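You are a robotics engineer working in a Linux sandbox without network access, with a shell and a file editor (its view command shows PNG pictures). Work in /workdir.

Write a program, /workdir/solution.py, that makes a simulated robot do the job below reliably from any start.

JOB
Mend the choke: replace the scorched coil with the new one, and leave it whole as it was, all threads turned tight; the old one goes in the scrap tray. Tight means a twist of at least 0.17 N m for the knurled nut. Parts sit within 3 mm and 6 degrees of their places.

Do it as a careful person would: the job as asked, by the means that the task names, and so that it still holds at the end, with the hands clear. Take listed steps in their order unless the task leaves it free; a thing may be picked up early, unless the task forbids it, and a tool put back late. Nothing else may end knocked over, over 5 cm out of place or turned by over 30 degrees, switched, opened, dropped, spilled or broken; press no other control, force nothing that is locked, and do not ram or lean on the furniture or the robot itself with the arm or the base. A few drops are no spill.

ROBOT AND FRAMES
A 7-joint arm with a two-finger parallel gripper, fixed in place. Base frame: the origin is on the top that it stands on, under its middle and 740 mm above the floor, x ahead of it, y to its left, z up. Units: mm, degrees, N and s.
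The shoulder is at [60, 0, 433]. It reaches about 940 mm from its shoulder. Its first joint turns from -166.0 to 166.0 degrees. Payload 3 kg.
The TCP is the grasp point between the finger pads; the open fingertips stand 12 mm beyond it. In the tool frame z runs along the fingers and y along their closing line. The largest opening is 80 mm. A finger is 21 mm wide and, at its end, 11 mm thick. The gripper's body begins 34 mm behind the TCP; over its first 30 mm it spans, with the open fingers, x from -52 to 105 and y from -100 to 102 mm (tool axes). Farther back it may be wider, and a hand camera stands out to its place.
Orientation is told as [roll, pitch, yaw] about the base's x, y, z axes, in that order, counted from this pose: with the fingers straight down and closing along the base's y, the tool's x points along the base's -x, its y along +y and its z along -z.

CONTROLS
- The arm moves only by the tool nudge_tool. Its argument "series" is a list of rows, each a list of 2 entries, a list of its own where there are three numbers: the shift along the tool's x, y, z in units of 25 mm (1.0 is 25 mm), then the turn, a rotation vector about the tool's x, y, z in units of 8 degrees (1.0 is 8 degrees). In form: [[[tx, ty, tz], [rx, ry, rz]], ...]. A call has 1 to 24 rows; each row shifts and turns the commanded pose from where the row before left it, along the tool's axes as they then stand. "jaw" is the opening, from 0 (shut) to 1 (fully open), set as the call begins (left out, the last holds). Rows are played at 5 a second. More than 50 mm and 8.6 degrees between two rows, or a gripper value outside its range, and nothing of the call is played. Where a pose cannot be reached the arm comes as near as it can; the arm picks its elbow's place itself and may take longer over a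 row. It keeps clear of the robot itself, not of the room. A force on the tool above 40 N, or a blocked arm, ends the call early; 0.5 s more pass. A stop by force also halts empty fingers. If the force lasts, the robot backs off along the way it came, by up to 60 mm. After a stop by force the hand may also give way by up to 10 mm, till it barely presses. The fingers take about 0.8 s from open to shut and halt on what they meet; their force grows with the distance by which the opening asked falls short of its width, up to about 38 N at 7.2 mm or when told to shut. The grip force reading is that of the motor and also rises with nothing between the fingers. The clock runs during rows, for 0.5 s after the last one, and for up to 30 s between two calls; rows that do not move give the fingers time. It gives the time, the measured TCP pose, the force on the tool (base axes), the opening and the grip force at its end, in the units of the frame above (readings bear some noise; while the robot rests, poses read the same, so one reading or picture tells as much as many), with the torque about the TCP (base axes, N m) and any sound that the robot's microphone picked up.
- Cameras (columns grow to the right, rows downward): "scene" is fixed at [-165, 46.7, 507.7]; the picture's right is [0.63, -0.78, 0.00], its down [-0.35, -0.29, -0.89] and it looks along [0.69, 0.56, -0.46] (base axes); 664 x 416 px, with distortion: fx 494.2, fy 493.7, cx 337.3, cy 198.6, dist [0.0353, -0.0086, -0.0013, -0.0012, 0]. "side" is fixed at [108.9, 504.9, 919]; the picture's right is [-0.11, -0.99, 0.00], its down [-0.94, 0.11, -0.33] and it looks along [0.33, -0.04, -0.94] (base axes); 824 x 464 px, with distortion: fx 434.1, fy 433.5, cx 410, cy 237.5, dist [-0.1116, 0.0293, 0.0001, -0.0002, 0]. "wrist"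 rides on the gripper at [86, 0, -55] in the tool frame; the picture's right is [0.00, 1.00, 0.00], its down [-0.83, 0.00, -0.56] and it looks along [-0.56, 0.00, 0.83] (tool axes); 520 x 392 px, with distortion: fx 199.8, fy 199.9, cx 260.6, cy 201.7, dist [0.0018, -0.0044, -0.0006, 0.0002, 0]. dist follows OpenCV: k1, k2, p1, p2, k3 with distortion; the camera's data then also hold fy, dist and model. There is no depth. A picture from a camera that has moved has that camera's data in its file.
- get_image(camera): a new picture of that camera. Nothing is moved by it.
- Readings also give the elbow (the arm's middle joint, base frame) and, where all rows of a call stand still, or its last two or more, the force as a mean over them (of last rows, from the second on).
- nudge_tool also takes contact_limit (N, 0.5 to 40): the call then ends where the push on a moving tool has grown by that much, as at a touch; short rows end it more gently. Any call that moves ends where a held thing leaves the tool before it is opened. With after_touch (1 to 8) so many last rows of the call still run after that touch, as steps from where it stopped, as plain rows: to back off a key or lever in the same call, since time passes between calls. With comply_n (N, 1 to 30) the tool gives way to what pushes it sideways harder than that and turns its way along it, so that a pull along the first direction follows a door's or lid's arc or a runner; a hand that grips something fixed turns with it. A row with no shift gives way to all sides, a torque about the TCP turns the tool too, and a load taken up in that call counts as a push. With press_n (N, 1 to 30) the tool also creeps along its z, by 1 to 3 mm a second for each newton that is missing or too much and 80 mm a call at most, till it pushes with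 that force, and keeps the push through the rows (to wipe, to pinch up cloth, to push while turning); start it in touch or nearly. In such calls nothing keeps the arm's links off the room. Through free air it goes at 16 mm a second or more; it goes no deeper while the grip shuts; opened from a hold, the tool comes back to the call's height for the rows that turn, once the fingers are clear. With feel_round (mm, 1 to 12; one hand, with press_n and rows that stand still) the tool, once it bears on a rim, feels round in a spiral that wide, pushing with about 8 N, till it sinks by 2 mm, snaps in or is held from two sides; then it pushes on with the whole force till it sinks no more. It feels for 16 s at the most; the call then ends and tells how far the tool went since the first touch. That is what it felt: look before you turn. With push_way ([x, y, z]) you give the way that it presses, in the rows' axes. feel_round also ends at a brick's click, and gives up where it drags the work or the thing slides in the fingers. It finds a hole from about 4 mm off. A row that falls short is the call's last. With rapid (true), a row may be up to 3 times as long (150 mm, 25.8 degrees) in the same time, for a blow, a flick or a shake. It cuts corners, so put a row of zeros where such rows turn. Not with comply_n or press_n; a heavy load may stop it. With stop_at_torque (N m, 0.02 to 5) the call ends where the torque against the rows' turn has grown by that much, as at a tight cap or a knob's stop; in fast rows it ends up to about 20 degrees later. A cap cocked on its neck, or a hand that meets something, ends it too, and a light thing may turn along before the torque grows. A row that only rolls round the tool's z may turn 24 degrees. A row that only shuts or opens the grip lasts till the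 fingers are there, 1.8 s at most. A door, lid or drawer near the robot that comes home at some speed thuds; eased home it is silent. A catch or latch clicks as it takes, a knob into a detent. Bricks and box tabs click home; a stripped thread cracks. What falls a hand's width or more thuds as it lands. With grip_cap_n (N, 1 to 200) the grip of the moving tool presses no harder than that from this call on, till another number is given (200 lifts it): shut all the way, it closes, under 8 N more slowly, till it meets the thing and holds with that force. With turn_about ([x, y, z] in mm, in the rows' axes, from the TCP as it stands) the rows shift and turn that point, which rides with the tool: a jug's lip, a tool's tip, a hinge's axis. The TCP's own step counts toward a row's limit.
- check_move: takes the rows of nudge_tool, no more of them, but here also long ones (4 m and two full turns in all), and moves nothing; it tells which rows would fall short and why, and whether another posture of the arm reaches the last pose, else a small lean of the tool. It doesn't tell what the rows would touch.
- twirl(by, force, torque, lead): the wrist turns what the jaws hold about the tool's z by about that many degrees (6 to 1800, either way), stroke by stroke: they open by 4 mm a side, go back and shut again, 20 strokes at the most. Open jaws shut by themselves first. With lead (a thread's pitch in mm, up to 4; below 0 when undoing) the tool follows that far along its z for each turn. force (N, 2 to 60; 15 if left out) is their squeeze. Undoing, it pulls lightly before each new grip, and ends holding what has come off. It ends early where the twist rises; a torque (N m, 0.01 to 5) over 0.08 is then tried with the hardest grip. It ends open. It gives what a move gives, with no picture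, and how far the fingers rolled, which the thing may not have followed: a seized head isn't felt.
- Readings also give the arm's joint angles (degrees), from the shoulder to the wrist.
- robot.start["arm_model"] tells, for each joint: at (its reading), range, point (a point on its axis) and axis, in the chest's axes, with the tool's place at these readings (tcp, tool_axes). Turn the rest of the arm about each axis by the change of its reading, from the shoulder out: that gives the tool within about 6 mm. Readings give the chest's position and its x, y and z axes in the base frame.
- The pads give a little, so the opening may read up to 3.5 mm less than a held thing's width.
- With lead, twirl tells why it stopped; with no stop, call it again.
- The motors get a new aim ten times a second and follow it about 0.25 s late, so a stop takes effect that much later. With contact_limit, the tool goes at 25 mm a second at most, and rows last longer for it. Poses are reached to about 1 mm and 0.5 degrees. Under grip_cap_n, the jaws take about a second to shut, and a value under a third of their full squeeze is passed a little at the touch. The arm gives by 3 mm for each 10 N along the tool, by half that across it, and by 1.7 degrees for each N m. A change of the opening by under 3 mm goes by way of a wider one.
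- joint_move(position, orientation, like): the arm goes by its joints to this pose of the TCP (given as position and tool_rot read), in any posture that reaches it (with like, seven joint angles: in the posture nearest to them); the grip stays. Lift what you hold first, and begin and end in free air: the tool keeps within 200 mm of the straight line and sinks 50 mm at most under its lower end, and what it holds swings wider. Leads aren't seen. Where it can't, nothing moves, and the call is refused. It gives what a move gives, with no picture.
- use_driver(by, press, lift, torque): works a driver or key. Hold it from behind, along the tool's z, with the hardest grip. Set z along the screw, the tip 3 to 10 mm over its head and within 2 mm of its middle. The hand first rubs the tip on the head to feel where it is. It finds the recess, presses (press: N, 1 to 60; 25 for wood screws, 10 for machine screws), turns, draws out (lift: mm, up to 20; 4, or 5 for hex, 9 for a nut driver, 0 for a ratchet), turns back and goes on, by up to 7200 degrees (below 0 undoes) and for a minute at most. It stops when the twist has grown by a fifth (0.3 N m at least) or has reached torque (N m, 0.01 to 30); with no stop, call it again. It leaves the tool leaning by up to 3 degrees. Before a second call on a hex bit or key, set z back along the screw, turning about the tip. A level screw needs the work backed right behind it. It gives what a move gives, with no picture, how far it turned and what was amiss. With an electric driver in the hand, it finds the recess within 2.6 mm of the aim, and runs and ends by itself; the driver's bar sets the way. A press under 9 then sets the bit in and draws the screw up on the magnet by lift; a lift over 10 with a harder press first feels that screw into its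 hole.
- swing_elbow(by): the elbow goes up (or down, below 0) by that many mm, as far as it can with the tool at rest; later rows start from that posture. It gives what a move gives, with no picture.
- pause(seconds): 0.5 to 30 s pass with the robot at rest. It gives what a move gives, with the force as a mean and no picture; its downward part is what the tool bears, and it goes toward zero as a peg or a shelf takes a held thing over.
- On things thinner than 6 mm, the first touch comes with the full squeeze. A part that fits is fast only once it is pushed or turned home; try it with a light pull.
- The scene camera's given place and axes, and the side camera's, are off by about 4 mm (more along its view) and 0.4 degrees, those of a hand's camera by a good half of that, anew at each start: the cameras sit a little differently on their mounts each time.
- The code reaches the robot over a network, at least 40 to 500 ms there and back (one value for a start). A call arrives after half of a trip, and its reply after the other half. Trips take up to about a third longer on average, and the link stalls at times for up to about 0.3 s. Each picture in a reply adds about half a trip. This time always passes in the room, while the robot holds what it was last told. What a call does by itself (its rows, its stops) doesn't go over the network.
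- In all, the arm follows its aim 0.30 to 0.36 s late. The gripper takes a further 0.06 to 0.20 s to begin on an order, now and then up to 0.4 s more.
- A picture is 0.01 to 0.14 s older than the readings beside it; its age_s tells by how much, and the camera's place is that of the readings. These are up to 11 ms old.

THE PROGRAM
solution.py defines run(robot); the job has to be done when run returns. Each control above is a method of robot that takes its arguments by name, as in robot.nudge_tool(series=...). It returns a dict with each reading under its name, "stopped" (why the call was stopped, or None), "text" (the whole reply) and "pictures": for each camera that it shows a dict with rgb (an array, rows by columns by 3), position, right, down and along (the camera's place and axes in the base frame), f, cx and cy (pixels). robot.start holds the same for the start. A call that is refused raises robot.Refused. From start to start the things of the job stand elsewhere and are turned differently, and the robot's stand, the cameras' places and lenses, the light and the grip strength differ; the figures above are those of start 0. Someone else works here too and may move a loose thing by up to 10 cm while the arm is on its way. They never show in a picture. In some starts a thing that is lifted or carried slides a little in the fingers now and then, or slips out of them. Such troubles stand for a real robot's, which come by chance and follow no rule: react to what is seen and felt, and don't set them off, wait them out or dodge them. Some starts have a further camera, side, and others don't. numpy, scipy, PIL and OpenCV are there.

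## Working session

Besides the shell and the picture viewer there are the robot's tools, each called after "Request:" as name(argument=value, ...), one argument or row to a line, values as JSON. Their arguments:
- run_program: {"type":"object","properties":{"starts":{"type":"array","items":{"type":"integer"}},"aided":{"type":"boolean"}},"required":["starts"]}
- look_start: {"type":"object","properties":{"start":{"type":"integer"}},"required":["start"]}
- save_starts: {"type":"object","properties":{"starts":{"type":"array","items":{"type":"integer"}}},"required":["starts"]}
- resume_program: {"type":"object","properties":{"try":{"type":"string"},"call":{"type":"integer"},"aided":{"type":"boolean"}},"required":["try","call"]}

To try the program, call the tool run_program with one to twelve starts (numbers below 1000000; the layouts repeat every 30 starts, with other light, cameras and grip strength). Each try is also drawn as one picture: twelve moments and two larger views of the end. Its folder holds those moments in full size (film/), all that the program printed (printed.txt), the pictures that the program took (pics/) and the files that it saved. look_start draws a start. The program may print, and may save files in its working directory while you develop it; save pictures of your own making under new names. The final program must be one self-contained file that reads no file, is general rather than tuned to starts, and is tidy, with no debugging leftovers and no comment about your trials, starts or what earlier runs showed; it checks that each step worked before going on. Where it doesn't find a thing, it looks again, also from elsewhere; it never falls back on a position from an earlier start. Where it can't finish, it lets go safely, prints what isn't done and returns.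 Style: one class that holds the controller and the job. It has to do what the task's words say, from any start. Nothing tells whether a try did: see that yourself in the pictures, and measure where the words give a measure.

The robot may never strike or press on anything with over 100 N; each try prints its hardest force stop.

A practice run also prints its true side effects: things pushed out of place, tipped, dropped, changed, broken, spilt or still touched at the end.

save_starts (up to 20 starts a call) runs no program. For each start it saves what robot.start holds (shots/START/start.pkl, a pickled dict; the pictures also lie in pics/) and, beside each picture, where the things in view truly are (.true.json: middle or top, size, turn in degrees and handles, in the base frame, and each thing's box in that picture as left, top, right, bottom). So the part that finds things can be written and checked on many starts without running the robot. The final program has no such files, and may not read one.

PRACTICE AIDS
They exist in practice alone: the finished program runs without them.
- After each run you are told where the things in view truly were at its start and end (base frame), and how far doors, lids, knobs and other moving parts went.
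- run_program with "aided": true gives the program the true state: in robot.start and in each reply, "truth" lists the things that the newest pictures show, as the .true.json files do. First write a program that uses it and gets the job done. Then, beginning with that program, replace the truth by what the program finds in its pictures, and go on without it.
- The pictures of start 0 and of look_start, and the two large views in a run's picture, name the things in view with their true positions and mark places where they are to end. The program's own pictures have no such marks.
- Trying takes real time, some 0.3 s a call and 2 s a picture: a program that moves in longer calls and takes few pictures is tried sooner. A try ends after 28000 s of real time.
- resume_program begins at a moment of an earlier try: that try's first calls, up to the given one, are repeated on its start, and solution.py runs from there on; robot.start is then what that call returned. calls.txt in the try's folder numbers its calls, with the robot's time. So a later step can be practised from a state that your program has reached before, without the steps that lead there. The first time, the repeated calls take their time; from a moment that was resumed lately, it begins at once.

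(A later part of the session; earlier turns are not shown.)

```bash
cd /workdir; sed -n 95,215p runs/029_start34/log.txt | cut -c1-220
```

```text
    = <[457.8  56.5   0. ] 40.4> ERR [-0.2 -0.5 -0.5] yaw -0.6 tilt 0 [(0.63, 707), (0.15, 668), (0.13, 749), (0.17, 578)]
  #50 84s n10 [379.8  -9.3 116.8] -99.6 e [-0.3 -0.3  0.3] [ 0. -0.  0.] F [ 0.2 -0.2  0.7] T0.00 op 38.8 j3 -53 contact_limit=5 
  #51 85s n2 [380.3  -9.3 116.8] -99.6 e [ 0.2 -0.3  0.3] [ 0.  -0.   0.1] F [ 1.9 -0.2  0.6] T0.07 op 23.6 j3 -53 jaw=0.00 
  #52 90s n15 [379.9  -9.5 117.4] 200.4 e [-0.2 -0.5  0.1] [-0.1  0.1  0.1] F [ 0.5 -1.   1.2] T-0.04 op 23.7 j3 1 jaw=0 
  #53 94s n14 [379.4  -9.6 117.6] -99.6 e [-0.7 -0.6  0.3] [-0.1 -0.1 -0.1] F [-0.3 -0.2 -0.1] T0.04 op 36.4 j3 -28 jaw=0.45 
  #54 98s n15 [379.8  -9.2 118.8] 200.4 e [-0.3 -0.2  0.6] [-0.1  0.1  0.2] F [-1.   0.1 -0.3] T-0.02 op 23.7 j3 -1 jaw=0 
  #55 102s n14 [379.7  -8.9 118.8] -99.6 e [-0.4  0.1  0.6] [-0.1  0.  -0.1] F [0.2 1.  0.4] T0.01 op 36.8 j3 -26 jaw=0.45 
  #56 106s n15 [380.1  -9.1 119.2] 200.4 e [-0.  -0.1  0.2] [-0.1 -0.1  0. ] F [ 0.2 -0.8  0.5] T-0.01 op 23.7 j3 -2 jaw=0 
  #57 110s n14 [379.7  -9.4 118.7] -99.6 e [-0.4 -0.4 -0.3] [-0.  -0.2 -0.1] F [ 0.  -0.6  0.4] T0.00 op 36.8 j3 -25 jaw=0.45 
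  #58 114s n15 [379.8  -9.3 120.7] 200.4 e [-0.3 -0.3  0.9] [-0.2 -0.2 -0.1] F [ 2.2 -1.5  1.1] T-0.03 op 23.8 j3 -2 jaw=0 
  #59 118s n14 [379.5  -9.3 120.8] -99.6 e [-0.6 -0.3  1. ] [ 0.1 -0.   0. ] F [-0.9 -0.3  0.4] T0.03 op 36.8 j3 -26 jaw=0.45 
  #60 122s n15 [379.7  -9.3 121.5] 200.4 e [-0.4 -0.3  0.8] [ 0.1 -0.2  0.2] F [-0.2 -1.5  0.5] T-0.04 op 23.9 j3 -2 jaw=0 
  #61 126s n14 [380.   -9.6 121.2] -99.6 e [-0.1 -0.6  0.5] [-0.1 -0.1  0. ] F [0.1 0.2 0.3] T0.00 op 36.7 j3 -25 jaw=0.45 
  #62 130s n15 [379.8  -9.3 121.9] 200.4 e [-0.3 -0.3  0.4] [-0.2  0.  -0.1] F [-1.  -1.9  0.8] T0.01 op 23.9 j3 -3 jaw=0 
  #63 134s n14 [380.2  -9.4 121.4] -99.6 e [ 0.1 -0.4 -0.1] [-0.  -0.1  0.1] F [0.1 0.5 0.1] T-0.03 op 36.7 j3 -26 jaw=0.45 
  #64 138s n15 [379.9  -9.2 122.1] 200.4 e [-0.2 -0.2 -0.2] [-0.1 -0.1  0.1] F [-1.2  0.  -0.1] T-0.01 op 23.8 j3 -3 jaw=0 
  #65 142s n14 [379.7  -9.4 121.8] -99.6 e [-0.4 -0.4 -0.5] [-0.2  0.  -0.2] F [ 0.3  0.3 -0.3] T0.00 op 36.5 j3 -26 jaw=0.45 
  #66 146s n15 [379.6  -8.8 122.9] 200.4 e [-0.5  0.2  0.4] [-0.   0.1  0.3] F [-0.4 -1.3 -0.4] T0.01 op 23.6 j3 -2 jaw=0 
  #67 147s n2 [380.   -8.6 127.9] 200.4 e [-0.1  0.4  0.4] [ 0.  -0.   0.2] F [-0.9 -0.5 -0.3] T0.04 op 23.6 j3 -1  
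  #68 148s n3 [379.9  -8.6 128. ] 200.4 e [-0.2  0.4  0.5] [-0.   0.1  0.2] F [-0.  -0.1 -0.6] T-0.01 op 23.6 j3 -1  
  #69 149s n2 [379.9  -9.1 137.8] 200.4 e [-0.2 -0.1  0.3] [-0.   0.1  0.2] F [-0.7  0.2  0.2] T-0.01 op 23.6 j3 3  
 > set_aside
  #70 150s n10 [380.8  -8.7 139.4] 200.6 e [  90.8 -168.7   81.9] [ 0.2  0.1 15.2] F [ 0.8  0.1 -0.1] T0.04 op 0.0 j3 5  STOP stopped in row 3: the force on the tool passed its limit at 40 N (the readings are from after 
  !! InterruptedError the knurled nut slipped out of the fingers
> back_off
 #71 152s n2 [380.7  -8.6 139.2] 200.6 e [-0.1  0.1 -0.2] [-0.3 -0.3  0. ] F [-0.1  0.  -0.1] T-0.01 op 39.8 j3 2 jaw=0.50  stops so far: 1, the hardest at 40 N
 #72 153s n1 [380.5  -8.8 164.2] 200.6 e [-0.3 -0.1 -0.8] [-0.3 -0.4  0.1] F [-0.1 -0.5 -0.5] T0.01 op 39.8 j3 16   stops so far: 1, the hardest at 40 N
> take_off knurled nut
 > hunt knurled nut
  #73 154s n3 [390.4 -10.4 165.3] 183.3 e [ 0.4 -0.4  0.3] [ 0.1  0.  -0.1] F [0.2 0.7 0. ] T0.02 op 80.1 j3 14 jaw=1  stops so far: 1, the hardest at 40 N
  #74 look
  #75 156s n4 [390.1 -10.5 165.3] 93.3 e [-0.1 -0.3  0.2] [ 0.1  0.  -0.1] F [ 0.7 -0.4  0.2] T-0.04 op 80.1 j3 2   stops so far: 1, the hardest at 40 N
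  #76 156s n1 [389.4  -9.7 165.2] 93.3 e [-0.6  0.3  0.2] [0.1 0.  0.2] F [-0.7  0.3  0.3] T0.00 op 80.1 j3 2 jaw=1  stops so far: 1, the hardest at 40 N
  #77 look
  #78 158s n4 [389.5 -10.1 165. ] 3.3 e [-0.3 -0.2 -0.1] [ 0.2  0.1 -0.3] F [-0.1 -0.8 -0.3] T0.02 op 80.1 j3 -10   stops so far: 1, the hardest at 40 N
  #79 159s n1 [389.4 -10.1 164.9] 3.3 e [-0.6 -0.1 -0.1] [ 0.2  0.1 -0.1] F [0.2 0.4 0.8] T0.00 op 80.1 j3 -10 jaw=1  stops so far: 1, the hardest at 40 N
  #80 look
  #81 161s n4 [389.5 -10.  165. ] -86.7 e [-0.4  0.   0. ] [-0.1  0.1 -0.4] F [-0.8  0.3 -0.2] T0.01 op 80.1 j3 -23   stops so far: 1, the hardest at 40 N
  #82 162s n1 [389.5 -10.  165.2] -86.7 e [-0.5 -0.   0.2] [-0.   0.1 -0.2] F [0.3 0.1 0.7] T0.00 op 80.1 j3 -23 jaw=1  stops so far: 1, the hardest at 40 N
  #83 look
  > locate knurled nut [view,view,view,view] [380.8  -8.7 137.9] 140
  MEM 227 locate
    = [(0.53, [380.0, -9.0, 107.0], 2)]
   = seat [-101.7    0.3  108.2] 2 ERR [0.  0.1 1.2] yaw -24.1 tilt 0
 > unscrew knurled nut
  #84 179s n2 [380.4  -8.9 160.3] -99.6 e [0.3 0.1 0.3] [ 0.   0.1 -0.1] F [-0.7  0.  -0.3] T0.01 op 38.5 j3 -23 jaw=0.48  stops so far: 1, the hardest at 40 N
  #85 look
  > search_choke [view] [457.8  57.1   0. ] 125
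    = <[457.7  56.9   0. ] 40.3> ERR [ 0.7 -0.1 -0.5] yaw -0.7 tilt 0 [(0.64, 718), (0.14, 639), (0.13, 695), (0.21, 540)]
  #86 183s n10 [380.2  -8.9 123.6] -99.6 e [0.1 0.1 1.1] [0.  0.1 0. ] F [ 0.3 -0.4 -0.5] T0.00 op 38.5 j3 0 contact_limit=5  stops so far: 1, the hardest at 40 N
  #87 184s n2 [380.1  -8.9 123.6] -99.6 e [-0.   0.1  1.1] [0.  0.1 0. ] F [-0.1  0.2  0.3] T0.01 op 23.3 j3 0 jaw=0.00  stops so far: 1, the hardest at 40 N
  #88 188s n14 [380.5  -9.9 122.7] 200.4 e [ 0.4 -0.9  0.2] [-0.1 -0.1 -0.2] F [ 0.5 -2.3  0.1] T-0.13 op 23.4 j3 20 jaw=0  stops so far: 1, the hardest at 40 N
  #89 189s n2 [380.   -9.4 127.7] 200.4 e [-0.1 -0.4  0.2] [-0.1 -0.1 -0.1] F [ 0.3 -0.3 -1.2] T0.02 op 23.4 j3 22   stops so far: 1, the hardest at 40 N
  #90 191s n3 [379.9  -9.5 127.7] 200.4 e [-0.2 -0.5  0.2] [-0.1 -0.1 -0.2] F [ 0.7 -0.2 -0.6] T0.00 op 23.4 j3 22   stops so far: 1, the hardest at 40 N
  #91 192s n2 [380.2  -9.8 137. ] 200.4 e [ 0.1 -0.8 -0.5] [-0.2 -0.1 -0.3] F [ 0.8 -3.  -2.5] T-0.01 op 23.3 j3 26   stops so far: 1, the hardest at 40 N
 > set_aside
  #92 193s n10 [372.9   5.2 140.6] 199.1 e [  82.9 -154.8   83.1] [ 0.  -0.1 13.7] F [-0.8  0.4  0.6] T0.05 op 0.1 j3 27  STOP stopped in row 4: the held thing left the tool; the commanded pose is now the measured one st
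  !! InterruptedError the knurled nut slipped out of the fingers
> back_off
 #93 195s n2 [373.1   4.6 140.8] 199.1 e [ 0.2 -0.6  0.2] [-0.1 -0.  -0. ] F [-0.2 -0.1 -0. ] T-0.01 op 40.0 j3 27 jaw=0.50  stops so far: 1, the hardest at 40 N
 #94 196s n1 [372.4   4.2 164.6] 199.1 e [-0.5 -1.  -0.4] [-0.   0.   0.1] F [-0.5  0.5  0.1] T0.05 op 40.0 j3 48   stops so far: 1, the hardest at 40 N
> take_off knurled nut
 > hunt knurled nut
  #95 197s n2 [389.7   4.8 165.6] 185.9 e [-0.3 -0.2  0.6] [-0.1 -0.1 -0.2] F [-0.4  0.   0.2] T-0.02 op 79.8 j3 44 jaw=1  stops so far: 1, the hardest at 40 N
  #96 look
  #97 198s n4 [389.8   5.3 165.3] 95.9 e [-0.1  0.4  0. ] [ 0.1  0.1 -0.3] F [ 0.8 -0.4  0.3] T0.01 op 79.8 j3 29   stops so far: 1, the hardest at 40 N
  #98 199s n1 [389.9   5.3 165.3] 95.9 e [-0.1  0.3  0.3] [ 0.   0.  -0.1] F [0.2 0.3 0. ] T0.03 op 79.8 j3 29 jaw=1  stops so far: 1, the hardest at 40 N
  #99 look
  #100 201s n4 [390.8   5.4 165.7] 5.9 e [0.8 0.3 0.6] [ 0.  -0.1 -0.1] F [-0.3 -1.3  0. ] T-0.02 op 79.8 j3 14   stops so far: 1, the hardest at 40 N
  #101 202s n1 [390.6   5.4 164.6] 5.9 e [ 0.6  0.4 -0.4] [ 0.  -0.1  0.1] F [-0.7  0.1  0.3] T0.01 op 79.8 j3 14 jaw=1  stops so far: 1, the hardest at 40 N
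  #102 look
  #103 204s n4 [390.5   5.1 165. ] -84.1 e [0.4 0.  0.1] [-0.3 -0.  -0.1] F [ 0.4  0.  -0.4] T-0.02 op 79.8 j3 -1   stops so far: 1, the hardest at 40 N
  #104 204s n1 [390.4   5.  165.1] -84.1 e [0.4 0.  0.1] [-0.2 -0.   0.1] F [-0.3  0.   0.3] T0.03 op 79.8 j3 -1 jaw=1  stops so far: 1, the hardest at 40 N
  #105 look
  > locate knurled nut [view,view,view,view] [372.9   5.2 139.1] 140
    = [(0.53, [380.0, -10.0, 107.0], 2)]
   = seat [-102.7   -0.4  108.4] 2 ERR [-0.3 -0.1  1.4] yaw -24.9 tilt 0
 > unscrew knurled nut
  #106 222s n2 [380.6  -8.9 160.2] -99.6 e [0.5 0.1 0.2] [-0.2  0.   0. ] F [-0.3  0.3 -0.2] T0.03 op 38.0 j3 -4 jaw=0.48  stops so far: 1, the hardest at 40 N
  #107 look
  > search_choke [view] [457.8  57.1   0. ] 125
    = <[457.   56.3   0. ] 40.7> ERR [ 0.  -0.7 -0.5] yaw -0.3 tilt 0 [(0.6, 717), (0.15, 644), (0.17, 747), (0.16, 592)]
  #108 226s n9 [380.5  -9.2 123.1] -99.6 e [ 0.4 -0.2  0.6] [-0.2  0.   0. ] F [-0.5  0.2  0.2] T-0.03 op 38.0 j3 0 contact_limit=5  stops so far: 1, the hardest at 40 N
  #109 227s n2 [380.1  -9.2 123. ] -99.6 e [-0.  -0.2  0.5] [-0.2  0.   0. ] F [-0.8  0.5  0.7] T0.00 op 23.6 j3 0 jaw=0.00  stops so far: 1, the hardest at 40 N
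  #110 230s n14 [381.2 -10.7 122.5] 200.4 e [ 1.1 -1.7  0. ] [-0.2 -0.2 -0.5] F [ 0.4 -4.1  0.1] T-0.24 op 23.9 j3 30 jaw=0  stops so far: 1, the hardest at 40 N
  #111 232s n2 [380.9 -10.  127.1] 200.4 e [ 0.8 -1.  -0.4] [-0.2 -0.2  0.2] F [ 1.1 -4.4 -2.8] T0.02 op 23.4 j3 32   stops so far: 1, the hardest at 40 N
  #112 233s n3 [380.9  -9.9 127.3] 200.4 e [ 0.8 -0.9 -0.2] [-0.2 -0.2  0.2] F [ 0.7 -3.6 -1.9] T0.04 op 23.4 j3 32   stops so far: 1, the hardest at 40 N
  #113 234s n2 [380.4  -9.3 137.8] 200.4 e [ 0.3 -0.3  0.3] [-0.2 -0.2 -0.1] F [ 0.1  0.6 -0.8] T-0.02 op 23.4 j3 36   stops so far: 1, the hardest at 40 N
 > set_aside
  #114 237s n10 [290.1 160.   57.6] 185.4 e [0.1 0.  0.1] [-0.1  0.2 -0.2] F [ 0.6 -0.1 -1. ] T-0.01 op 23.4 j3 37   stops so far: 1, the hardest at 40 N
  #115 240s n16 [290.1 159.9  15.6] 185.3 e [ 0.1 -0.1  8.1] [-0.1  0.3 -0.1] F [-0.7  0.4  0.3] T0.01 op 23.4 j3 33 contact_limit=3.00 STOP stopped in row 14: the force on the tool changed by as much as was asked; the c
  #116 242s n2 [290.1 160.   15.6] 185.3 e [0.  0.1 0. ] [0. 0. 0.] F [ 0.1  0.  -0.1] T-0.01 op 37.7 j3 33 jaw=0.47  stops so far: 1, the hardest at 40 N
> take_off knurled nut
 > unscrew knurled nut
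  #117 245s n4 [289.7 159.6 159.4] 185.3 e [-0.4 -0.3 -0.6] [ 0.3 -0.5  0.2] F [-0.1  0.   0.7] T0.03 op 37.7 j3 -45   stops so far: 1, the hardest at 40 N
  #118 247s n11 [288.8 158.4 158.2] 27.2 e [-1.  -1.3 -1.3] [  9.8   6.4 101. ] F [-0.5  0.7 -0.7] T0.01 op 37.7 j3 -57   out of reach, approached as far as the arm can: row 7 (row 7: joint 6, 7 at its end (1 is at the s
  #119 248s n14 [292.2 158.3 157.6] 19.3 e [-243.2   35.    -2.4] [  3.6   6.9 120.7] F [-0.7  0.4  0.4] T-0.03 op 37.7 j3 -57 jaw=0.48  out of reach, approached as far as the arm can: row 1 (row 1: joint 6, 7 at its end
  !! InterruptedError the arm was stopped on its way
> back_off
 #120 249s n2 [292.2 158.3 157.5] 19.3 e [-15.1   1.2  -2.1] [ 1.1  0.7 18. ] F [-0.1 -0.3 -0.1] T-0.01 op 51.6 j3 -57 jaw=0.65  stops so far: 1, the hardest at 40 N
 #121 250s n1 [291.2 157.3 161.8] 19.3 e [-16.1   0.2  -3.2] [ 1.4  0.3 18. ] F [ 0.5  0.3 -0.3] T-0.01 op 51.6 j3 -58   stops so far: 1, the hardest at 40 N
 #122 251s n4 [291.3 157.3 161.8] 33.7 e [  -3.1    0.  -168.2] [0.3 0.1 3.6] F [-0.1  0.5  1. ] T0.02 op 51.6 j3 -58   out of reach, approached as far as the arm can: row 1 (row 1: joint 6, 7 at its end (1 is at the sho
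> take_off knurled nut
 > unscrew knurled nut
  #123 252s n3 [290.6 156.6 165.9] 33.7 e [  -3.8   -0.7 -164.1] [ 1.7 -2.   3.6] F [-0.3  0.6 -0.9] T0.02 op 51.6 j3 -59   out of reach, approached as far as the arm can: row 1 (row 1: joint 6, 7 at its end (1 is at the
  !! InterruptedError the arm was stopped on its way
> back_off
 #124 254s n2 [290.5 156.6 165.9] 33.7 e [ -3.9  -0.7 -80.3] [ 2.1 -2.2  3.6] F [-0.1 -0.1 -0.1] T0.00 op 65.8 j3 -59 jaw=0.82  stops so far: 1, the hardest at 40 N
 #125 254s n2 [289.9 155.3 170.4] 33.7 e [  -4.5   -2.  -159.6] [ 2.1 -2.2  3.6] F [-0.2 -0.3 -0.7] T-0.01 op 65.8 j3 -60   out of reach, approached as far as the arm can: row 1 (row 1: joint 6, 7 at its end (1 is at the
> take_off knurled nut
 > unscrew knurled nut
  #126 255s n1 [289.9 153.7 174.7] 33.7 e [  -4.5   -3.6 -155.3] [ 2.4 -2.6  3.6] F [-0.4 -0.5  0.3] T0.00 op 65.8 j3 -61   out of reach, approached as far as the arm can: row 1 (row 1: joint 6, 7 at its end (1 is at the
  !! InterruptedError the arm was stopped on its way
> back_off
 #127 257s n2 [289.9 153.7 174.6] 33.7 e [  -4.5   -3.6 -155.4] [ 2.4 -2.6  3.6] F [ 0.   0.1 -0.1] T0.02 op 79.7 j3 -61 jaw=1.00  stops so far: 1, the hardest at 40 N
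 > swing [400.5 228.4 390. ]
> take_off knurled nut
 > unscrew knurled nut
  #129 263s n7 [534.7 123.4 159.3] -83.5 e [-0.7  0.1 -0.7] [ 0.1  0.2 -0. ] F [ 0.8 -0.7 -0.7] T-0.01 op 38.7 j3 -5 jaw=0.48  stops so far: 1, the hardest at 40 N
  #130 look
  > search_choke [view] [457.8  57.1   0. ] 125
```

```bash
cd /workdir; sed -n 55,110p runs/029_start42/log.txt | cut -c1-220; cat dev/exp_slip.py
```

```text
   #31 59s n2 [134.4 743.3  94.2] 40.8 e [-0.7 -0.5  0.2] [-0.1  0.  -0.4] F [ 0.1 -0.1 -0.1] T0.02 op 43.9 j3 -51 jaw=0.55 
   #32 60s n2 [133.7 745.1 159.4] 40.8 e [-1.4  1.3 -0.6] [0.  0.  0.1] F [-0.9  0.1  0.7] T0.00 op 43.9 j3 -53  
   > study_choke
    #33 62s n4 [133.8 742.7 329.8] 40.9 e [-1.  -1.3 -0.2] [ 0.   0.  -0.1] F [ 0.5 -0.4 -0.2] T0.01 op 43.9 j3 -62  
    #34 63s n2 [ 81.6 698.6 330.7] 40.9 e [-2.5 -1.2  0.7] [ 0.1 -0.  -0.1] F [-0.1 -0.3 -0.9] T-0.05 op 43.9 j3 -64  
    #35 look
    > search_choke [view] [ 84.1 699.8   0. ] 200
      = <[ 85.2 701.3   0. ] 40.1> ERR [ 0.2 -0.7 -0.5] yaw 0.1 tilt 0 [(0.67, 965), (0.67, 957), (0.46, 1057), (0.66, 949), (0.46, 830)]
    #36 67s n6 [ 84.9 702.2 175.3] 40.1 e [-0.3  0.9  0.3] [-0.1  0.1  0.3] F [ 0.4  0.  -0.1] T0.00 op 79.7 j3 -56 jaw=1 
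    #37 look
    #38 69s n4 [ 84.4 702.4 174. ] 130.1 e [-0.7  0.9 -1.1] [-0.1  0.1  0.2] F [ 0.1  0.2 -0.7] T0.02 op 79.7 j3 -45  
    #39 70s n1 [ 84.5 702.3 173.8] 130.1 e [-0.7  1.  -1.2] [-0.1  0.2 -0.1] F [-0.5  0.6  0.2] T0.01 op 79.7 j3 -46 jaw=1 
    #40 look
    #41 72s n4 [ 84.9 702.4 173.3] 220.1 e [-0.2  0.9 -1.5] [ 0.1 -0.1  0.3] F [0.1 0.8 0. ] T-0.01 op 79.7 j3 -32  
    #42 73s n1 [ 85.1 702.2 174.4] 220.1 e [-0.1  0.9 -0.6] [-0.   0.  -0.1] F [ 0.   0.7 -0.3] T0.00 op 79.7 j3 -32 jaw=1 
    #43 look
     = <[ 85.3 701.3   0. ] 40.2> ERR [ 0.3 -0.7 -0.5] yaw 0.2 tilt 0 [(0.66, 2609)]
 > slide <[ 68.5 694.9   0. ] 41.8>
  > haul [<[ 85.3 701.3   0. ] 40.2>,<[ 64.8 693.4   0. ] 40.2>] 0
   #44 76s n1 [ 86.  702.3 159.3] 220.2 e [ 0.7  1.  -0.7] [-0.  -0.  -0.2] F [0.5 0.1 0.1] T-0.03 op 43.7 j3 -31 jaw=0.55 
   #45 look
   > search_choke [view] [ 85.3 701.3   0. ] 125
     = <[ 85.4 701.5   0. ] 40.1> ERR [ 0.4 -0.5 -0.5] yaw 0.1 tilt 0 [(0.62, 665), (0.62, 665), (0.44, 683), (0.44, 588)]
   #46 78s n2 [ 85.4 700.9 123. ] 220.2 e [ 0.1 -0.4 -1. ] [-0.  -0.  -0.2] F [-1.2  0.1  0.2] T0.00 op 43.7 j3 -30  
   #47 80s n7 [ 85.3 702.5  92.6] 220.2 e [ 0.   1.2 -1.4] [ 0.1  0.1 -0.2] F [-0.1 -0.2 -0.5] T0.00 op 43.7 j3 -28 contact_limit=6 
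   #48 82s n2 [ 85.7 702.1  92.6] 220.2 e [ 0.4  0.8 -1.4] [-0.  -0.  -0.1] F [ 0.6 -1.1  0.5] T0.06 op 25.8 j3 -28 jaw=0.00 
   #49 83s n7 [ 86.1 702.2  93.3] 220.2 e [21.3  8.8 -9.7] [-0.1 -0.1  0. ] F [ 0.7 -0.2  0.2] T0.10 op 23.8 j3 -28  STOP stopped in row 3: the force on the tool passed its limit at 40 N (the readings are from after the 
   #50 84s n1 [ 86.1 702.2  93.3] 220.2 e [-0.  -0.  -0.7] [ 0.1  0.1 -0. ] F [ 0.9  0.2 -1.4] T0.11 op 23.8 j3 -28   stops so far: 1, the hardest at 40 N
   #51 86s n2 [ 86.2 702.3  94.3] 220.2 e [0.1 0.1 0.3] [ 0.1  0.1 -0. ] F [ 0.3  0.3 -0.5] T0.01 op 43.5 j3 -28 jaw=0.55  stops so far: 1, the hardest at 40 N
   #52 87s n2 [ 88.2 701.4 163. ] 220.2 e [ 2.1 -0.8  3. ] [ 0.  0. -0.] F [-0.5  0.4  0.6] T0.04 op 43.5 j3 -31   stops so far: 1, the hardest at 40 N
   > study_choke
    #53 89s n6 [ 87.2 701.4 327.3] 220.2 e [ 1.5 -0.  -2.7] [-0. -0.  0.] F [-0.4  0.4  0.3] T0.00 op 43.5 j3 -36   stops so far: 1, the hardest at 40 N
    #54 look
    > search_choke [view] [ 85.7 701.4   0. ] 200
      = <[ 85.5 701.7   0. ] 40.1> ERR [ 0.5 -0.3 -0.5] yaw 0.1 tilt 0 [(0.65, 940), (0.65, 940), (0.47, 975), (0.57, 935), (0.47, 829)]
    #55 93s n6 [ 85.5 699.4 173. ] 220.1 e [ 0.  -2.3 -2. ] [0.  0.  0.1] F [-0.1 -0.7 -0.5] T0.00 op 79.7 j3 -31 jaw=1  stops so far: 1, the hardest at 40 N
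    #56 look
    #57 95s n4 [ 83.9 700.3 173.3] 130.1 e [-1.6 -0.6 -1. ] [ 0.1  0.2 -0.2] F [ 0.1 -0.3 -0.5] T-0.01 op 79.7 j3 -44   stops so far: 1, the hardest at 40 N
    #58 96s n1 [ 84.3 701.8 173.9] 130.1 e [-1.2  0.1 -1.1] [0.2 0.1 0. ] F [0.  0.3 0.7] T-0.03 op 79.7 j3 -45 jaw=1  stops so far: 1, the hardest at 40 N
    #59 look
    #60 98s n4 [ 83.2 702.4 174.7] 40.1 e [-2.   0.7 -0. ] [ 0.3  0.1 -0.5] F [-0.4  0.2 -1. ] T0.01 op 79.7 j3 -55   stops so far: 1, the hardest at 40 N
    #61 99s n1 [ 83.4 702.4 174.8] 40.1 e [-2.1  0.7 -0.2] [ 0.4  0.2 -0.2] F [-0.1 -0.9  0.6] T0.00 op 79.7 j3 -55 jaw=1  stops so far: 1, the hardest at 40 N
    #62 look
     = <[ 85.2 701.5   0. ] 40.2> ERR [ 0.2 -0.5 -0.5] yaw 0.2 tilt 0 [(0.66, 2534)]
> plan_layout spacer ring
 > plan_parking iron yoke <[ 0.  0. 14.] 180.0> [ 85.2 701.5  67. ] [40.15,220.15]
   = <[170. 570.   0.] 40.2>
 > plan_parking insulating bar <[ 0.   0.  13.5] 180.0> [ 85.2 701.5  81. ] [40.15,220.15]
   = <[220. 500.   0.] 70.2>
 > plan_parking clamp bar <[-12.    0.   13.5] 180.0> [ 85.2 701.5  91. ] [40.15,220.15]
   = <[-40. 480.   0.] 100.2>
 > plan_parking spacer ring <[ 0.   0.  13.5] 180.0> [ 85.2 701.5  56. ] [75.15,185.15,255.15,5.15]
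   = <[140. 630.   0.] 120.2>
 > plan_parking knurled nut <[ 0.   0.  15.5] 180.0> [  7.3 635.7 101. ] [296.74]
   = <[-90. 640.   0.] -138.3>
 > plan_parking knurled nut <[ 0.   0.  15.5] 180.0> [163.2 767.3 101. ] [284.34]

# ---- practice only: let some parts fall on their way, to exercise the recovery
_carry=ChokeRepair.carry; _n=[0]; _R=[None]
def _c(self,goal,floor=30):
    if _R[0] is None:
        _R[0]=np.random.default_rng(int(abs(self.robot.start['position'][0])*10)+SALT); _R.append(set(_R[0].choice(16,DROPS,replace=False).tolist()))
    rng=_R[0]
    if not self.held_as_usual: return _carry(self,goal,floor)
    _n[0]+=1
    if _n[0]-1 not in _R[1]: return _carry(self,goal,floor)
    got=[]; self.sweep=lambda poses,**k: got.extend(poses); _carry(self,goal,floor); del self.sweep
    k=int(rng.integers(1,max(2,len(got)-1))); self.sweep(got[:k])
    say('INDUCED',self.held.name,apply(inverse(self.choke),spot(self.tool()@self.in_hand)))
    self.play(got[k:k+2] or [self.aim],jaw=(self.held_width+5)/80); self.set_jaw(0); self.check_hold()
    raise Setback('induced drop did not happen')
ChokeRepair.carry=_c
```

```bash
cd /workdir; ls runs | sed 's/_.*//' | uniq -c | tr '\n' ';'; echo; for d in runs/02[0-9]_start*; do grep -H -A9 "> haul" $d/log.txt | grep -E " n[0-9]+ " | grep -vE "jaw=|contact_limit" | grep -vE " n2 " | cut -c1-210 | sed 's#runs/##; s#/log.txt##; s/the force on the tool passed its limit/FORCE/'; done | head -90
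```

```text
      1 003;      1 004;      1 005;      4 006;      1 007;      1 008;      1 009;      4 010;     12 011;      2 012;     12 013;      1 014;      1 015;      1 016;      1 017;      1 018;     10 019;     12 020;      1 021;      1 022;     12 023;     12 024;     10 028;      9 029;
020_start16-   #27 51s n4 [645.  508.6 174.7] 55.7 e [ 0.6  0.8 -0.1] [ 0.1 -0.   0.2] F [ 0.  -0.1  0.6] T0.00 op 80.1 j3 -48  
020_start16-   #33 65s n22 [561.5 413.7  94.3] 55.7 e [ 0.3  1.  -8.7] [ 0.2 -0.1 -0. ] F [  8.4   6.3 -17.6] T-0.05 op 23.3 j3 -45  
020_start16-  #540 1216s n1 [512.5 341.  161.4] 220.1 e [-0.4 -1.7  1.4] [0.  0.  0.1] F [-0.7  0.6  0.8] T0.01 op 38.6 j3 35   stops so far: 1, the hardest at 40 N
020_start16-  #541 1218s n7 [513.  342.6 161.4] 55.8 e [0.2 0.3 1.1] [-0.1  0.3 -0.2] F [-0.5  0.1  0.6] T0.01 op 38.6 j3 6   stops so far: 1, the hardest at 40 N
020_start22-   #25 48s n4 [603.6 461.5 174.6] 79.6 e [ 1.1  0.2 -0.3] [ 0.  -0.   0.5] F [ 0.2 -1.  -0.3] T0.00 op 79.8 j3 -47  
020_start22-   #31 59s n9 [577.4 441.9  93.9] 79.6 e [ 1.8 -1.3 -9.1] [ 0.1 -0.   0.1] F [  7.7   5.3 -19.4] T-0.01 op 23.5 j3 -43  
020_start22-  #433 905s n1 [559.4 343.5 157.7] 226.4 e [ 0.   1.8 -2.3] [ 0.1 -0.1 -0.1] F [ 0.3 -0.2  0. ] T0.03 op 38.7 j3 25  
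020_start22-  #434 907s n7 [559.9 343.3 159.8] 79.7 e [0.5 1.2 0.3] [-0.1  0.  -0.3] F [0.  0.2 0.1] T0.03 op 38.7 j3 -3  
020_start23-   #29 55s n11 [524.6 495.4  94.9] 6.9 e [ 0.1  1.3 -8.1] [0.2 0.  0.2] F [  7.1   7.3 -19.2] T0.05 op 24.1 j3 -51  
020_start23-   #30 57s n3 [524.5 495.8  94.7] 6.9 e [0.  1.7 0.7] [0.  0.  0.2] F [-0.8  2.3  0.1] T0.07 op 23.6 j3 -51  
020_start23-  #411 852s n1 [423.9 482.6 160.8] 245.1 e [ 0.8 -0.5  0.8] [ 0.1 -0.   0. ] F [ 0.1 -0.6  0. ] T0.01 op 38.2 j3 7  
020_start23-  #412 854s n3 [424.  482.7 160.9] 187.1 e [ 0.7 -0.3  0.7] [ 0.2  0.1 -0. ] F [-0.5 -0.4 -0.1] T0.00 op 38.2 j3 -4  
020_start24-   #27 52s n4 [578.6 463.4 175. ] 45.8 e [-0.   0.1  0. ] [-0.1  0.2  0.3] F [ 0.6 -0.1  0.7] T0.02 op 80.0 j3 -52  
020_start24-   #33 63s n10 [551.  438.2  95.3] 45.8 e [-1.3  2.  -7.7] [-0.1  0.4  0.3] F [  6.    6.1 -16.7] T-0.05 op 23.9 j3 -46  
020_start24-  #501 1112s n1 [482.3 362.5 157.7] 232.9 e [ 1.5 -2.5 -2.3] [-0.2  0.1  0.2] F [ 0.1 -0.6 -0.9] T-0.01 op 38.6 j3 44  
020_start24-  #507 1123s n10 [575.6 460.2  93.7] 226.1 e [-6.5 -5.5 -9.3] [-0.6  0.4  0.2] F [-10.2  -9.2 -16.8] T0.01 op 23.8 j3 37  
020_start29-   #29 56s n9 [607.1 374.9  94.1] 24.6 e [-1.9  2.4 -8.9] [-0.   0.1  0.2] F [  7.5   6.4 -18.8] T0.00 op 23.9 j3 -49  
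020_start29-   #30 57s n3 [607.1 374.9  94.1] 24.6 e [-1.9  2.4  0.1] [-0.   0.1  0.2] F [-4.3  3.1  2.1] T0.03 op 23.6 j3 -49  
020_start29-  #562 1174s n1 [515.2 331.5 158.1] 228.2 e [ 1.1 -0.7 -1.9] [ 0.  -0.1  0.3] F [ 0.5 -0.4  0.7] T-0.02 op 38.5 j3 54  
020_start29-  #568 1184s n10 [625.4 398.   94.2] 204.8 e [-4.4 -4.9 -8.8] [-0.3  0.5  0. ] F [-10.2 -13.5  -8.5] T-0.16 op 23.7 j3 44  
023_start0-   #25 56s n4 [576.3 535.2 175.3] 77.0 e [ 0.3 -1.   0.1] [ 0.3 -0.1  0.2] F [-0.2  0.  -0.1] T0.00 op 80.0 j3 -48  
023_start0-   #31 71s n15 [526.7 485.7  94.2] 77.0 e [ 1.2 -0.1 -8.8] [ 0.   0.2 -0.1] F [  7.3   8.4 -20.9] T-0.02 op 23.8 j3 -45  
023_start0-  #491 1208s n1 [504.  385.8 160.3] 216.1 e [ 0.8 -1.4  0.3] [ 0.2  0.  -0. ] F [-0.1  0.4  0. ] T-0.04 op 38.8 j3 41  
023_start0-  #492 1211s n6 [503.1 386.8 159.6] 76.5 e [-0.4  0.2 -0.5] [-0.1 -0.  -0.3] F [ 0.1 -0.4 -0.4] T-0.01 op 38.8 j3 17  
023_start10-   #23 45s n4 [661.8 504.5 175.8] 96.4 e [ 0.3 -0.2  0.6] [-0.1  0.   0.4] F [ 0.6 -0.3  0.3] T0.00 op 80.0 j3 -42  
023_start10-   #29 57s n18 [616.4 394.5  96.3] 96.4 e [ 0.4  2.2 -6.7] [-0.1  0.1 -1.2] F [  8.1  10.1 -15. ] T-0.62 op 23.9 j3 -40  
023_start10-  #451 948s n1 [620.9 338.5 157. ] 223.0 e [-0.8  0.6 -3. ] [-0.3  0.3 -0.2] F [-0.4 -0.6  0.5] T0.01 op 37.8 j3 20  
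023_start10-  #452 950s n6 [621.9 337.4 159.1] 94.3 e [ 0.6 -0.8  0.4] [-0.1  0.3 -0.5] F [-0.1 -0.4 -0.7] T0.01 op 37.8 j3 -3  
023_start12-   #31 71s n27 [156.6 718.4  96.4] 30.8 e [ 2.4  0.6 -6.6] [-0.  -0.  -0.6] F [  4.6   8.6 -14.7] T-0.24 op 24.2 j3 -53  
023_start12-   #32 72s n3 [156.8 718.1  96.4] 30.8 e [2.6 0.3 2.4] [-0.1  0.1 -0.7] F [2.1 1.5 1.7] T-0.35 op 24.2 j3 -53  
023_start12-   #51 104s n8 [ 86.7 699.5  97.6] 209.6 e [ 8.5 -5.4 -5.4] [-1.3 -0.6 -0.3] F [ 11.8 -10.9  -5.3] T0.03 op 24.0 j3 -33  
023_start12-   #52 106s n3 [ 86.3 700.6  98.3] 209.6 e [ 8.1 -4.3  4.3] [-1.2 -0.7 -0.2] F [ 12.4 -18.9  13.9] T0.00 op 24.2 j3 -33  
023_start12-  #479 1171s n1 [  2.4 642.8 159.5] 287.1 e [-0.   0.4 -0.5] [-0.2  0.   0.1] F [-0.1 -0.2 -0.3] T-0.01 op 38.8 j3 28  
023_start12-  #480 1173s n4 [  2.6 642.8 159.9] 209.1 e [0.2 0.3 0. ] [ 0.1  0.1 -0.3] F [-0.6  0.2 -0.9] T-0.02 op 38.8 j3 15  
023_start12-  #506 1223s n27 [ 79.  790.6  95.7] 62.8 e [ 3.7 -3.2 -7.3] [-1.1 -0.2  0.1] F [  8.   -1.6 -13.2] T0.27 op 23.9 j3 -12  
023_start12-  #507 1225s n3 [ 79.  790.7  95.6] 62.8 e [ 3.7 -3.1  1.6] [-0.9 -0.3  0.1] F [  6.6 -14.8   4.2] T0.04 op 23.9 j3 -12  
023_start27-   #30 61s n11 [240.6 318.5  95.2] 4.3 e [-1.7 -5.3 -7.8] [-0.8  0.3 -0.1] F [ -0.7  -6.  -21.6] T0.12 op 23.9 j3 -16  
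023_start27-   #31 62s n3 [240.8 317.8  95.2] 4.3 e [-1.5 -6.   1.2] [-0.3  0.4 -0.1] F [ -7.  -15.6   5.9] T0.07 op 23.9 j3 -14  
023_start27-  #632 1576s n1 [138.5 309.2 159.9] 267.7 e [-0.6  0.1 -0.1] [ 0.1  0.2 -0.2] F [-0.3 -0.5 -0.2] T0.01 op 38.2 j3 19  
023_start27-  #633 1578s n4 [138.7 309.7 160.4] 184.0 e [-0.2  0.6  0.4] [ 0.1 -0.  -0.2] F [-0.3  0.   0.3] T0.00 op 38.2 j3 7  
023_start3-   #27 58s n4 [616.3 455.4 174.3] 40.5 e [-0.  -0.  -0.6] [-0.1  0.1  0.3] F [ 0.3  0.1 -0.2] T-0.03 op 79.9 j3 -56  
023_start3-   #33 72s n14 [588.1 399.3  94.2] 40.5 e [-2.   3.1 -8.8] [-0.1  0.3  0.2] F [  2.8   9.8 -19. ] T-0.14 op 24.0 j3 -53  
023_start4-   #25 45s n4 [343.6  47.  175.1] 42.8 e [ 0.3 -1.6  0.1] [0.  0.3 0.2] F [-0.6  1.  -0.1] T-0.01 op 80.0 j3 -14  
023_start4-   #31 58s n24 [492.6  85.4  94. ] 42.8 e [-7.6 -2.4 -9. ] [-0.1  0.6 -1. ] F [ -9.8  -1.4 -17.5] T-0.54 op 23.7 j3 -6  
023_start5-   #27 48s n4 [574.1 450.2 174.4] 40.5 e [-0.7 -0.3 -0.6] [-0.1  0.1  0.2] F [-0.6 -1.3  0.7] T-0.01 op 80.0 j3 -54  
023_start5-   #33 58s n8 [555.1 432.8  94.5] 40.5 e [-1.1  1.4 -8.5] [-0.3  0.3  0.2] F [  8.2   6.8 -20.8] T0.00 op 23.7 j3 -49  
023_start5-  #518 1107s n1 [478.  365.1 158.9] 233.3 e [ 0.4 -1.3 -1.1] [-0.2  0.1 -0.1] F [ 0.4 -0.3  0.8] T0.01 op 37.7 j3 9  
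023_start5-  #524 1118s n9 [570.5 448.5  94.4] 220.6 e [-7.6 -4.4 -8.6] [-0.6  0.5  0. ] F [-11.9 -12.1  -9.3] T0.01 op 23.8 j3 7  
024_start14-   #27 49s n4 [555.4 515.  175.3] 40.8 e [ 0.5 -0.6  0.3] [-0.1  0.2  0.1] F [-0.3  0.8  0. ] T-0.01 op 80.2 j3 -56  
024_start14-   #33 62s n19 [560.1 434.4  94.4] 40.8 e [-3.8  3.5 -8.6] [0.1 0.6 0.1] F [ -1.6  11.1 -16.2] T0.11 op 23.8 j3 -52  
024_start14-  #464 1143s n1 [481.9 369.7 160.4] 233.1 e [-0.5  1.   0.4] [ 0. -0. -0.] F [ 0.1 -0.2 -0.7] T-0.01 op 38.8 j3 14  
024_start14-  #470 1162s n17 [556.  510.7  95.5] 221.0 e [ 0.7 -8.2 -7.5] [-1.   0.2 -0.3] F [  0.  -16.2  -7.5] T-0.13 op 23.7 j3 10  
024_start15-   #27 47s n4 [618.6 470.8 175.3] 44.2 e [-0.1  0.1  0.3] [-0.2  0.1  0.1] F [0.2 0.1 0. ] T-0.01 op 80.2 j3 -50  
024_start15-   #33 59s n15 [567.  420.9  95.6] 44.2 e [-1.2  1.1 -7.4] [-0.2  0.2 -0.1] F [  8.5   7.5 -18.6] T0.10 op 23.6 j3 -46  
024_start15-  #556 1472s n1 [494.1 350.6 160.3] 230.9 e [0.  0.1 0.3] [0.1 0.1 0.1] F [-0.7  0.3  0.3] T0.01 op 38.8 j3 8  
024_start15-  #562 1487s n16 [581.7 434.3  93.2] 223.9 e [-40.2 -39.1  -9.8] [-0.6  0.6 -0.1] F [-1.2  0.   0.6] T0.02 op 24.0 j3 5  STOP stopped in row 10: FORCE a
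024_start15-  #579 1525s n4 [581.7 434.3 175.2] 43.7 e [-0.3  0.6  0.1] [-0.1  0.1  0.5] F [0.  0.2 0.2] T0.02 op 79.5 j3 -27   stops so far: 1, the hardest at 40 N
024_start15-  #585 1540s n13 [610.1 460.5  93.5] 43.5 e [-11.7 -12.9  -9.5] [-0.6  0.6 -0.2] F [-2.2  0.2 -0.5] T-0.01 op 23.5 j3 -23  STOP stopped in row 13: FORCE
024_start15-  #608 1592s n7 [617.2 468.2  93.9] 223.3 e [-4.3 -5.5 -9.1] [-0.4  0.7  0.2] F [ -9.9 -11.9  -9.5] T0.03 op 23.7 j3 8   stops so far: 2, the hardest at 40 N
024_start15-  #609 1594s n3 [617.2 468.2  93.9] 223.3 e [-4.3 -5.5 -0.1] [-0.3  0.6  0.2] F [-18.7 -19.7   8.1] T0.00 op 23.5 j3 9   stops so far: 2, the hardest at 40 N
024_start29-   #29 54s n9 [607.7 376.7  94.4] 24.6 e [-1.2  4.2 -8.6] [-0.   0.1  0.1] F [  7.5   8.7 -17.1] T-0.06 op 23.9 j3 -49  
024_start29-   #30 55s n3 [607.7 376.6  94.4] 24.6 e [-1.2  4.1  0.4] [ 0.  -0.   0.1] F [-3.8  4.7  1.1] T0.04 op 23.6 j3 -49  
024_start3-   #27 56s n4 [616.6 454.8 175.3] 40.5 e [0.5 0.3 0.3] [0.  0.  0.3] F [ 0.6  0.  -0.3] T-0.02 op 79.9 j3 -57  
024_start3-   #33 70s n15 [587.6 399.3  94.2] 40.5 e [-2.5  3.3 -8.8] [0.2 0.1 0.2] F [  4.9   8.5 -18.2] T-0.12 op 23.8 j3 -52  
024_start3-  #615 1862s n1 [510.2 332.6 160.8] 228.4 e [0.4 0.5 0.8] [ 0.1 -0.1  0.2] F [-0.2 -0.5  0.4] T0.00 op 38.8 j3 33  
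024_start3-  #621 1880s n15 [614.  453.2  94.2] 220.8 e [-3.5 -6.1 -8.8] [-0.8  0.8 -0.1] F [ -4.8 -12.1  -8.4] T-0.05 op 24.0 j3 27  
024_start4-   #25 45s n4 [343.8  47.9 175. ] 43.0 e [ 0.5 -0.9  0.1] [-0.2 -0.2  0.4] F [-0.3  0.3  0.3] T0.02 op 80.0 j3 -14  
024_start4-   #31 58s n24 [493.4  86.6  94.2] 43.0 e [-6.7 -1.4 -8.8] [-0.1  0.4 -1. ] F [-10.7  -0.6 -18.2] T-0.51 op 23.6 j3 -5  
024_start4-  #475 1130s n1 [384.4 -10.5 160.7] 180.2 e [ 1.8 -0.6  0.7] [ 0.2  0.1 -0. ] F [0.8 0.  0.5] T0.02 op 38.6 j3 40  
024_start4-  #476 1133s n6 [384.2 -11.6 160.6] 41.3 e [ 1.1 -1.5  0.4] [ 0.1  0.1 -0.4] F [0.3 0.3 0. ] T0.01 op 38.6 j3 15  
024_start6-   #27 50s n4 [636.1 441.9 175.6] 47.4 e [ 0.4 -0.4  0.5] [0.1 0.1 0.3] F [0.9 0.6 0.5] T0.01 op 80.0 j3 -53  
024_start6-   #33 62s n19 [646.7 357.2  95.4] 68.4 e [-2.1 -1.2 -7.6] [0.2 0.2 0.4] F [ -6.7  -5.8 -18.3] T0.36 op 23.6 j3 -47  
024_start6-   #49 84s n4 [670.2 416.1 175.1] 68.9 e [0.3 0.2 0.1] [ 0.2 -0.1 -0.2] F [ 0.1 -0.2  0.1] T0.03 op 79.6 j3 -50  
024_start6-   #55 96s n14 [626.7 370.7  93.6] 68.9 e [-1.4  2.2 -9.4] [0.2 0.  0.2] F [  7.9   8.9 -15.6] T0.06 op 23.9 j3 -47  
024_start6-  #499 1307s n1 [589.  276.1 160.2] 219.5 e [-0.6  0.3  0.2] [ 0.  0. -0.] F [-0.2  0.3  0.6] T0.02 op 38.3 j3 5  
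024_start6-  #500 1310s n7 [589.7 275.9 159.6] 69.0 e [ 0.4 -0.  -0.5] [-0.1  0.  -0.2] F [0.7 0.5 0.3] T0.00 op 38.3 j3 -24  
024_start6-  #521 1366s n4 [668.5 413.5 174.3] 68.5 e [-0.4 -0.  -0.6] [-0.2  0.1  0.1] F [-0.4 -0.1 -1.2] T-0.02 op 79.6 j3 -24  
024_start6-  #527 1385s n19 [583.4 384.8  94.8] 46.4 e [-1.2 -6.6 -8.2] [-0.2  0.1 -0.5] F [ -2.5  -9.3 -12.7] T-0.21 op 23.9 j3 -26  
024_start6-  #551 1442s n6 [634.3 439.7  93.8] 225.5 e [-3.5 -5.7 -9.2] [-0.5  0.6 -0.1] F [ -6.9  -9.9 -11.4] T0.08 op 23.7 j3 5  
024_start6-  #552 1444s n3 [634.4 439.7  93.8] 225.5 e [-3.4 -5.7 -0.2] [-0.4  0.6 -0.1] F [-17.4 -18.6   9.4] T0.03 op 23.7 j3 5  
024_start9-   #25 50s n4 [583.  536.9 175.3] 83.1 e [ 0.1 -0.7  0.2] [-0.2 -0.   0.1] F [-0.3  0.6 -0.3] T0.02 op 79.9 j3 -47  
024_start9-   #32 66s n27 [674.  482.3  95.8] 114.1 e [ 0.8 -6.3 -7.2] [-0.4  0.1  0.5] F [ -3.8 -12.3 -12.7] T0.60 op 23.8 j3 -41  
024_start9-   #48 90s n4 [647.3 539.2 174.9] 115.2 e [ 0.3 -0.3 -0.1] [ 0.1  0.1 -0.4] F [-0.2  0.7  1.2] T0.02 op 79.8 j3 -42  
024_start9-   #54 100s n5 [665.  499.1  94.1] 114.9 e [  2.2 -11.2  -8.9] [-0.6  0.9 -0.3] F [ -0.6 -18.3  -8.1] T0.16 op 23.5 j3 -41  
024_start9-   #64 119s n15 [615.1 449.1  96.6] 114.8 e [ 1.3  0.8 -6.4] [ 0.3 -0.2 -1.4] F [  8.8   9.1 -14.4] T-0.74 op 24.2 j3 -41  
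024_start9-   #65 121s n3 [617.  449.3  95.9] 114.8 e [3.2 1.  1.9] [-0.1 -0.  -1.3] F [10.7  8.4 -1.5] T-0.67 op 24.3 j3 -41  
024_start9-  #566 1589s n1 [640.8 399.9 159.2] 226.4 e [ 0.3  2.1 -0.8] [0.1 0.1 0.1] F [ 0.1 -0.1  1.1] T-0.02 op 38.6 j3 3  
024_start9-  #567 1592s n5 [640.8 398.9 160.4] 111.3 e [0.2 0.5 0.6] [0.2 0.1 0.1] F [ 0.5 -0.7 -1.4] T-0.02 op 38.6 j3 -18  
024_start9-  #589 1646s n4 [638.1 534.5 175.4] 114.0 e [-0.   0.1  0.3] [ 0.3  0.1 -0.2] F [ 0.9  0.5 -0.3] T0.01 op 79.7 j3 -12  
024_start9-  #595 1662s n6 [663.7 495.2  95.3] 114.0 e [-3.8 -5.8 -7.7] [-0.7  1.1  1.1] F [ -8.  -12.2  -5.4] T0.84 op 23.9 j3 -12  grep: runs/021_start28/log.txt: No such file or directory
grep: runs/022_start28/log.txt: No such file or directory
```

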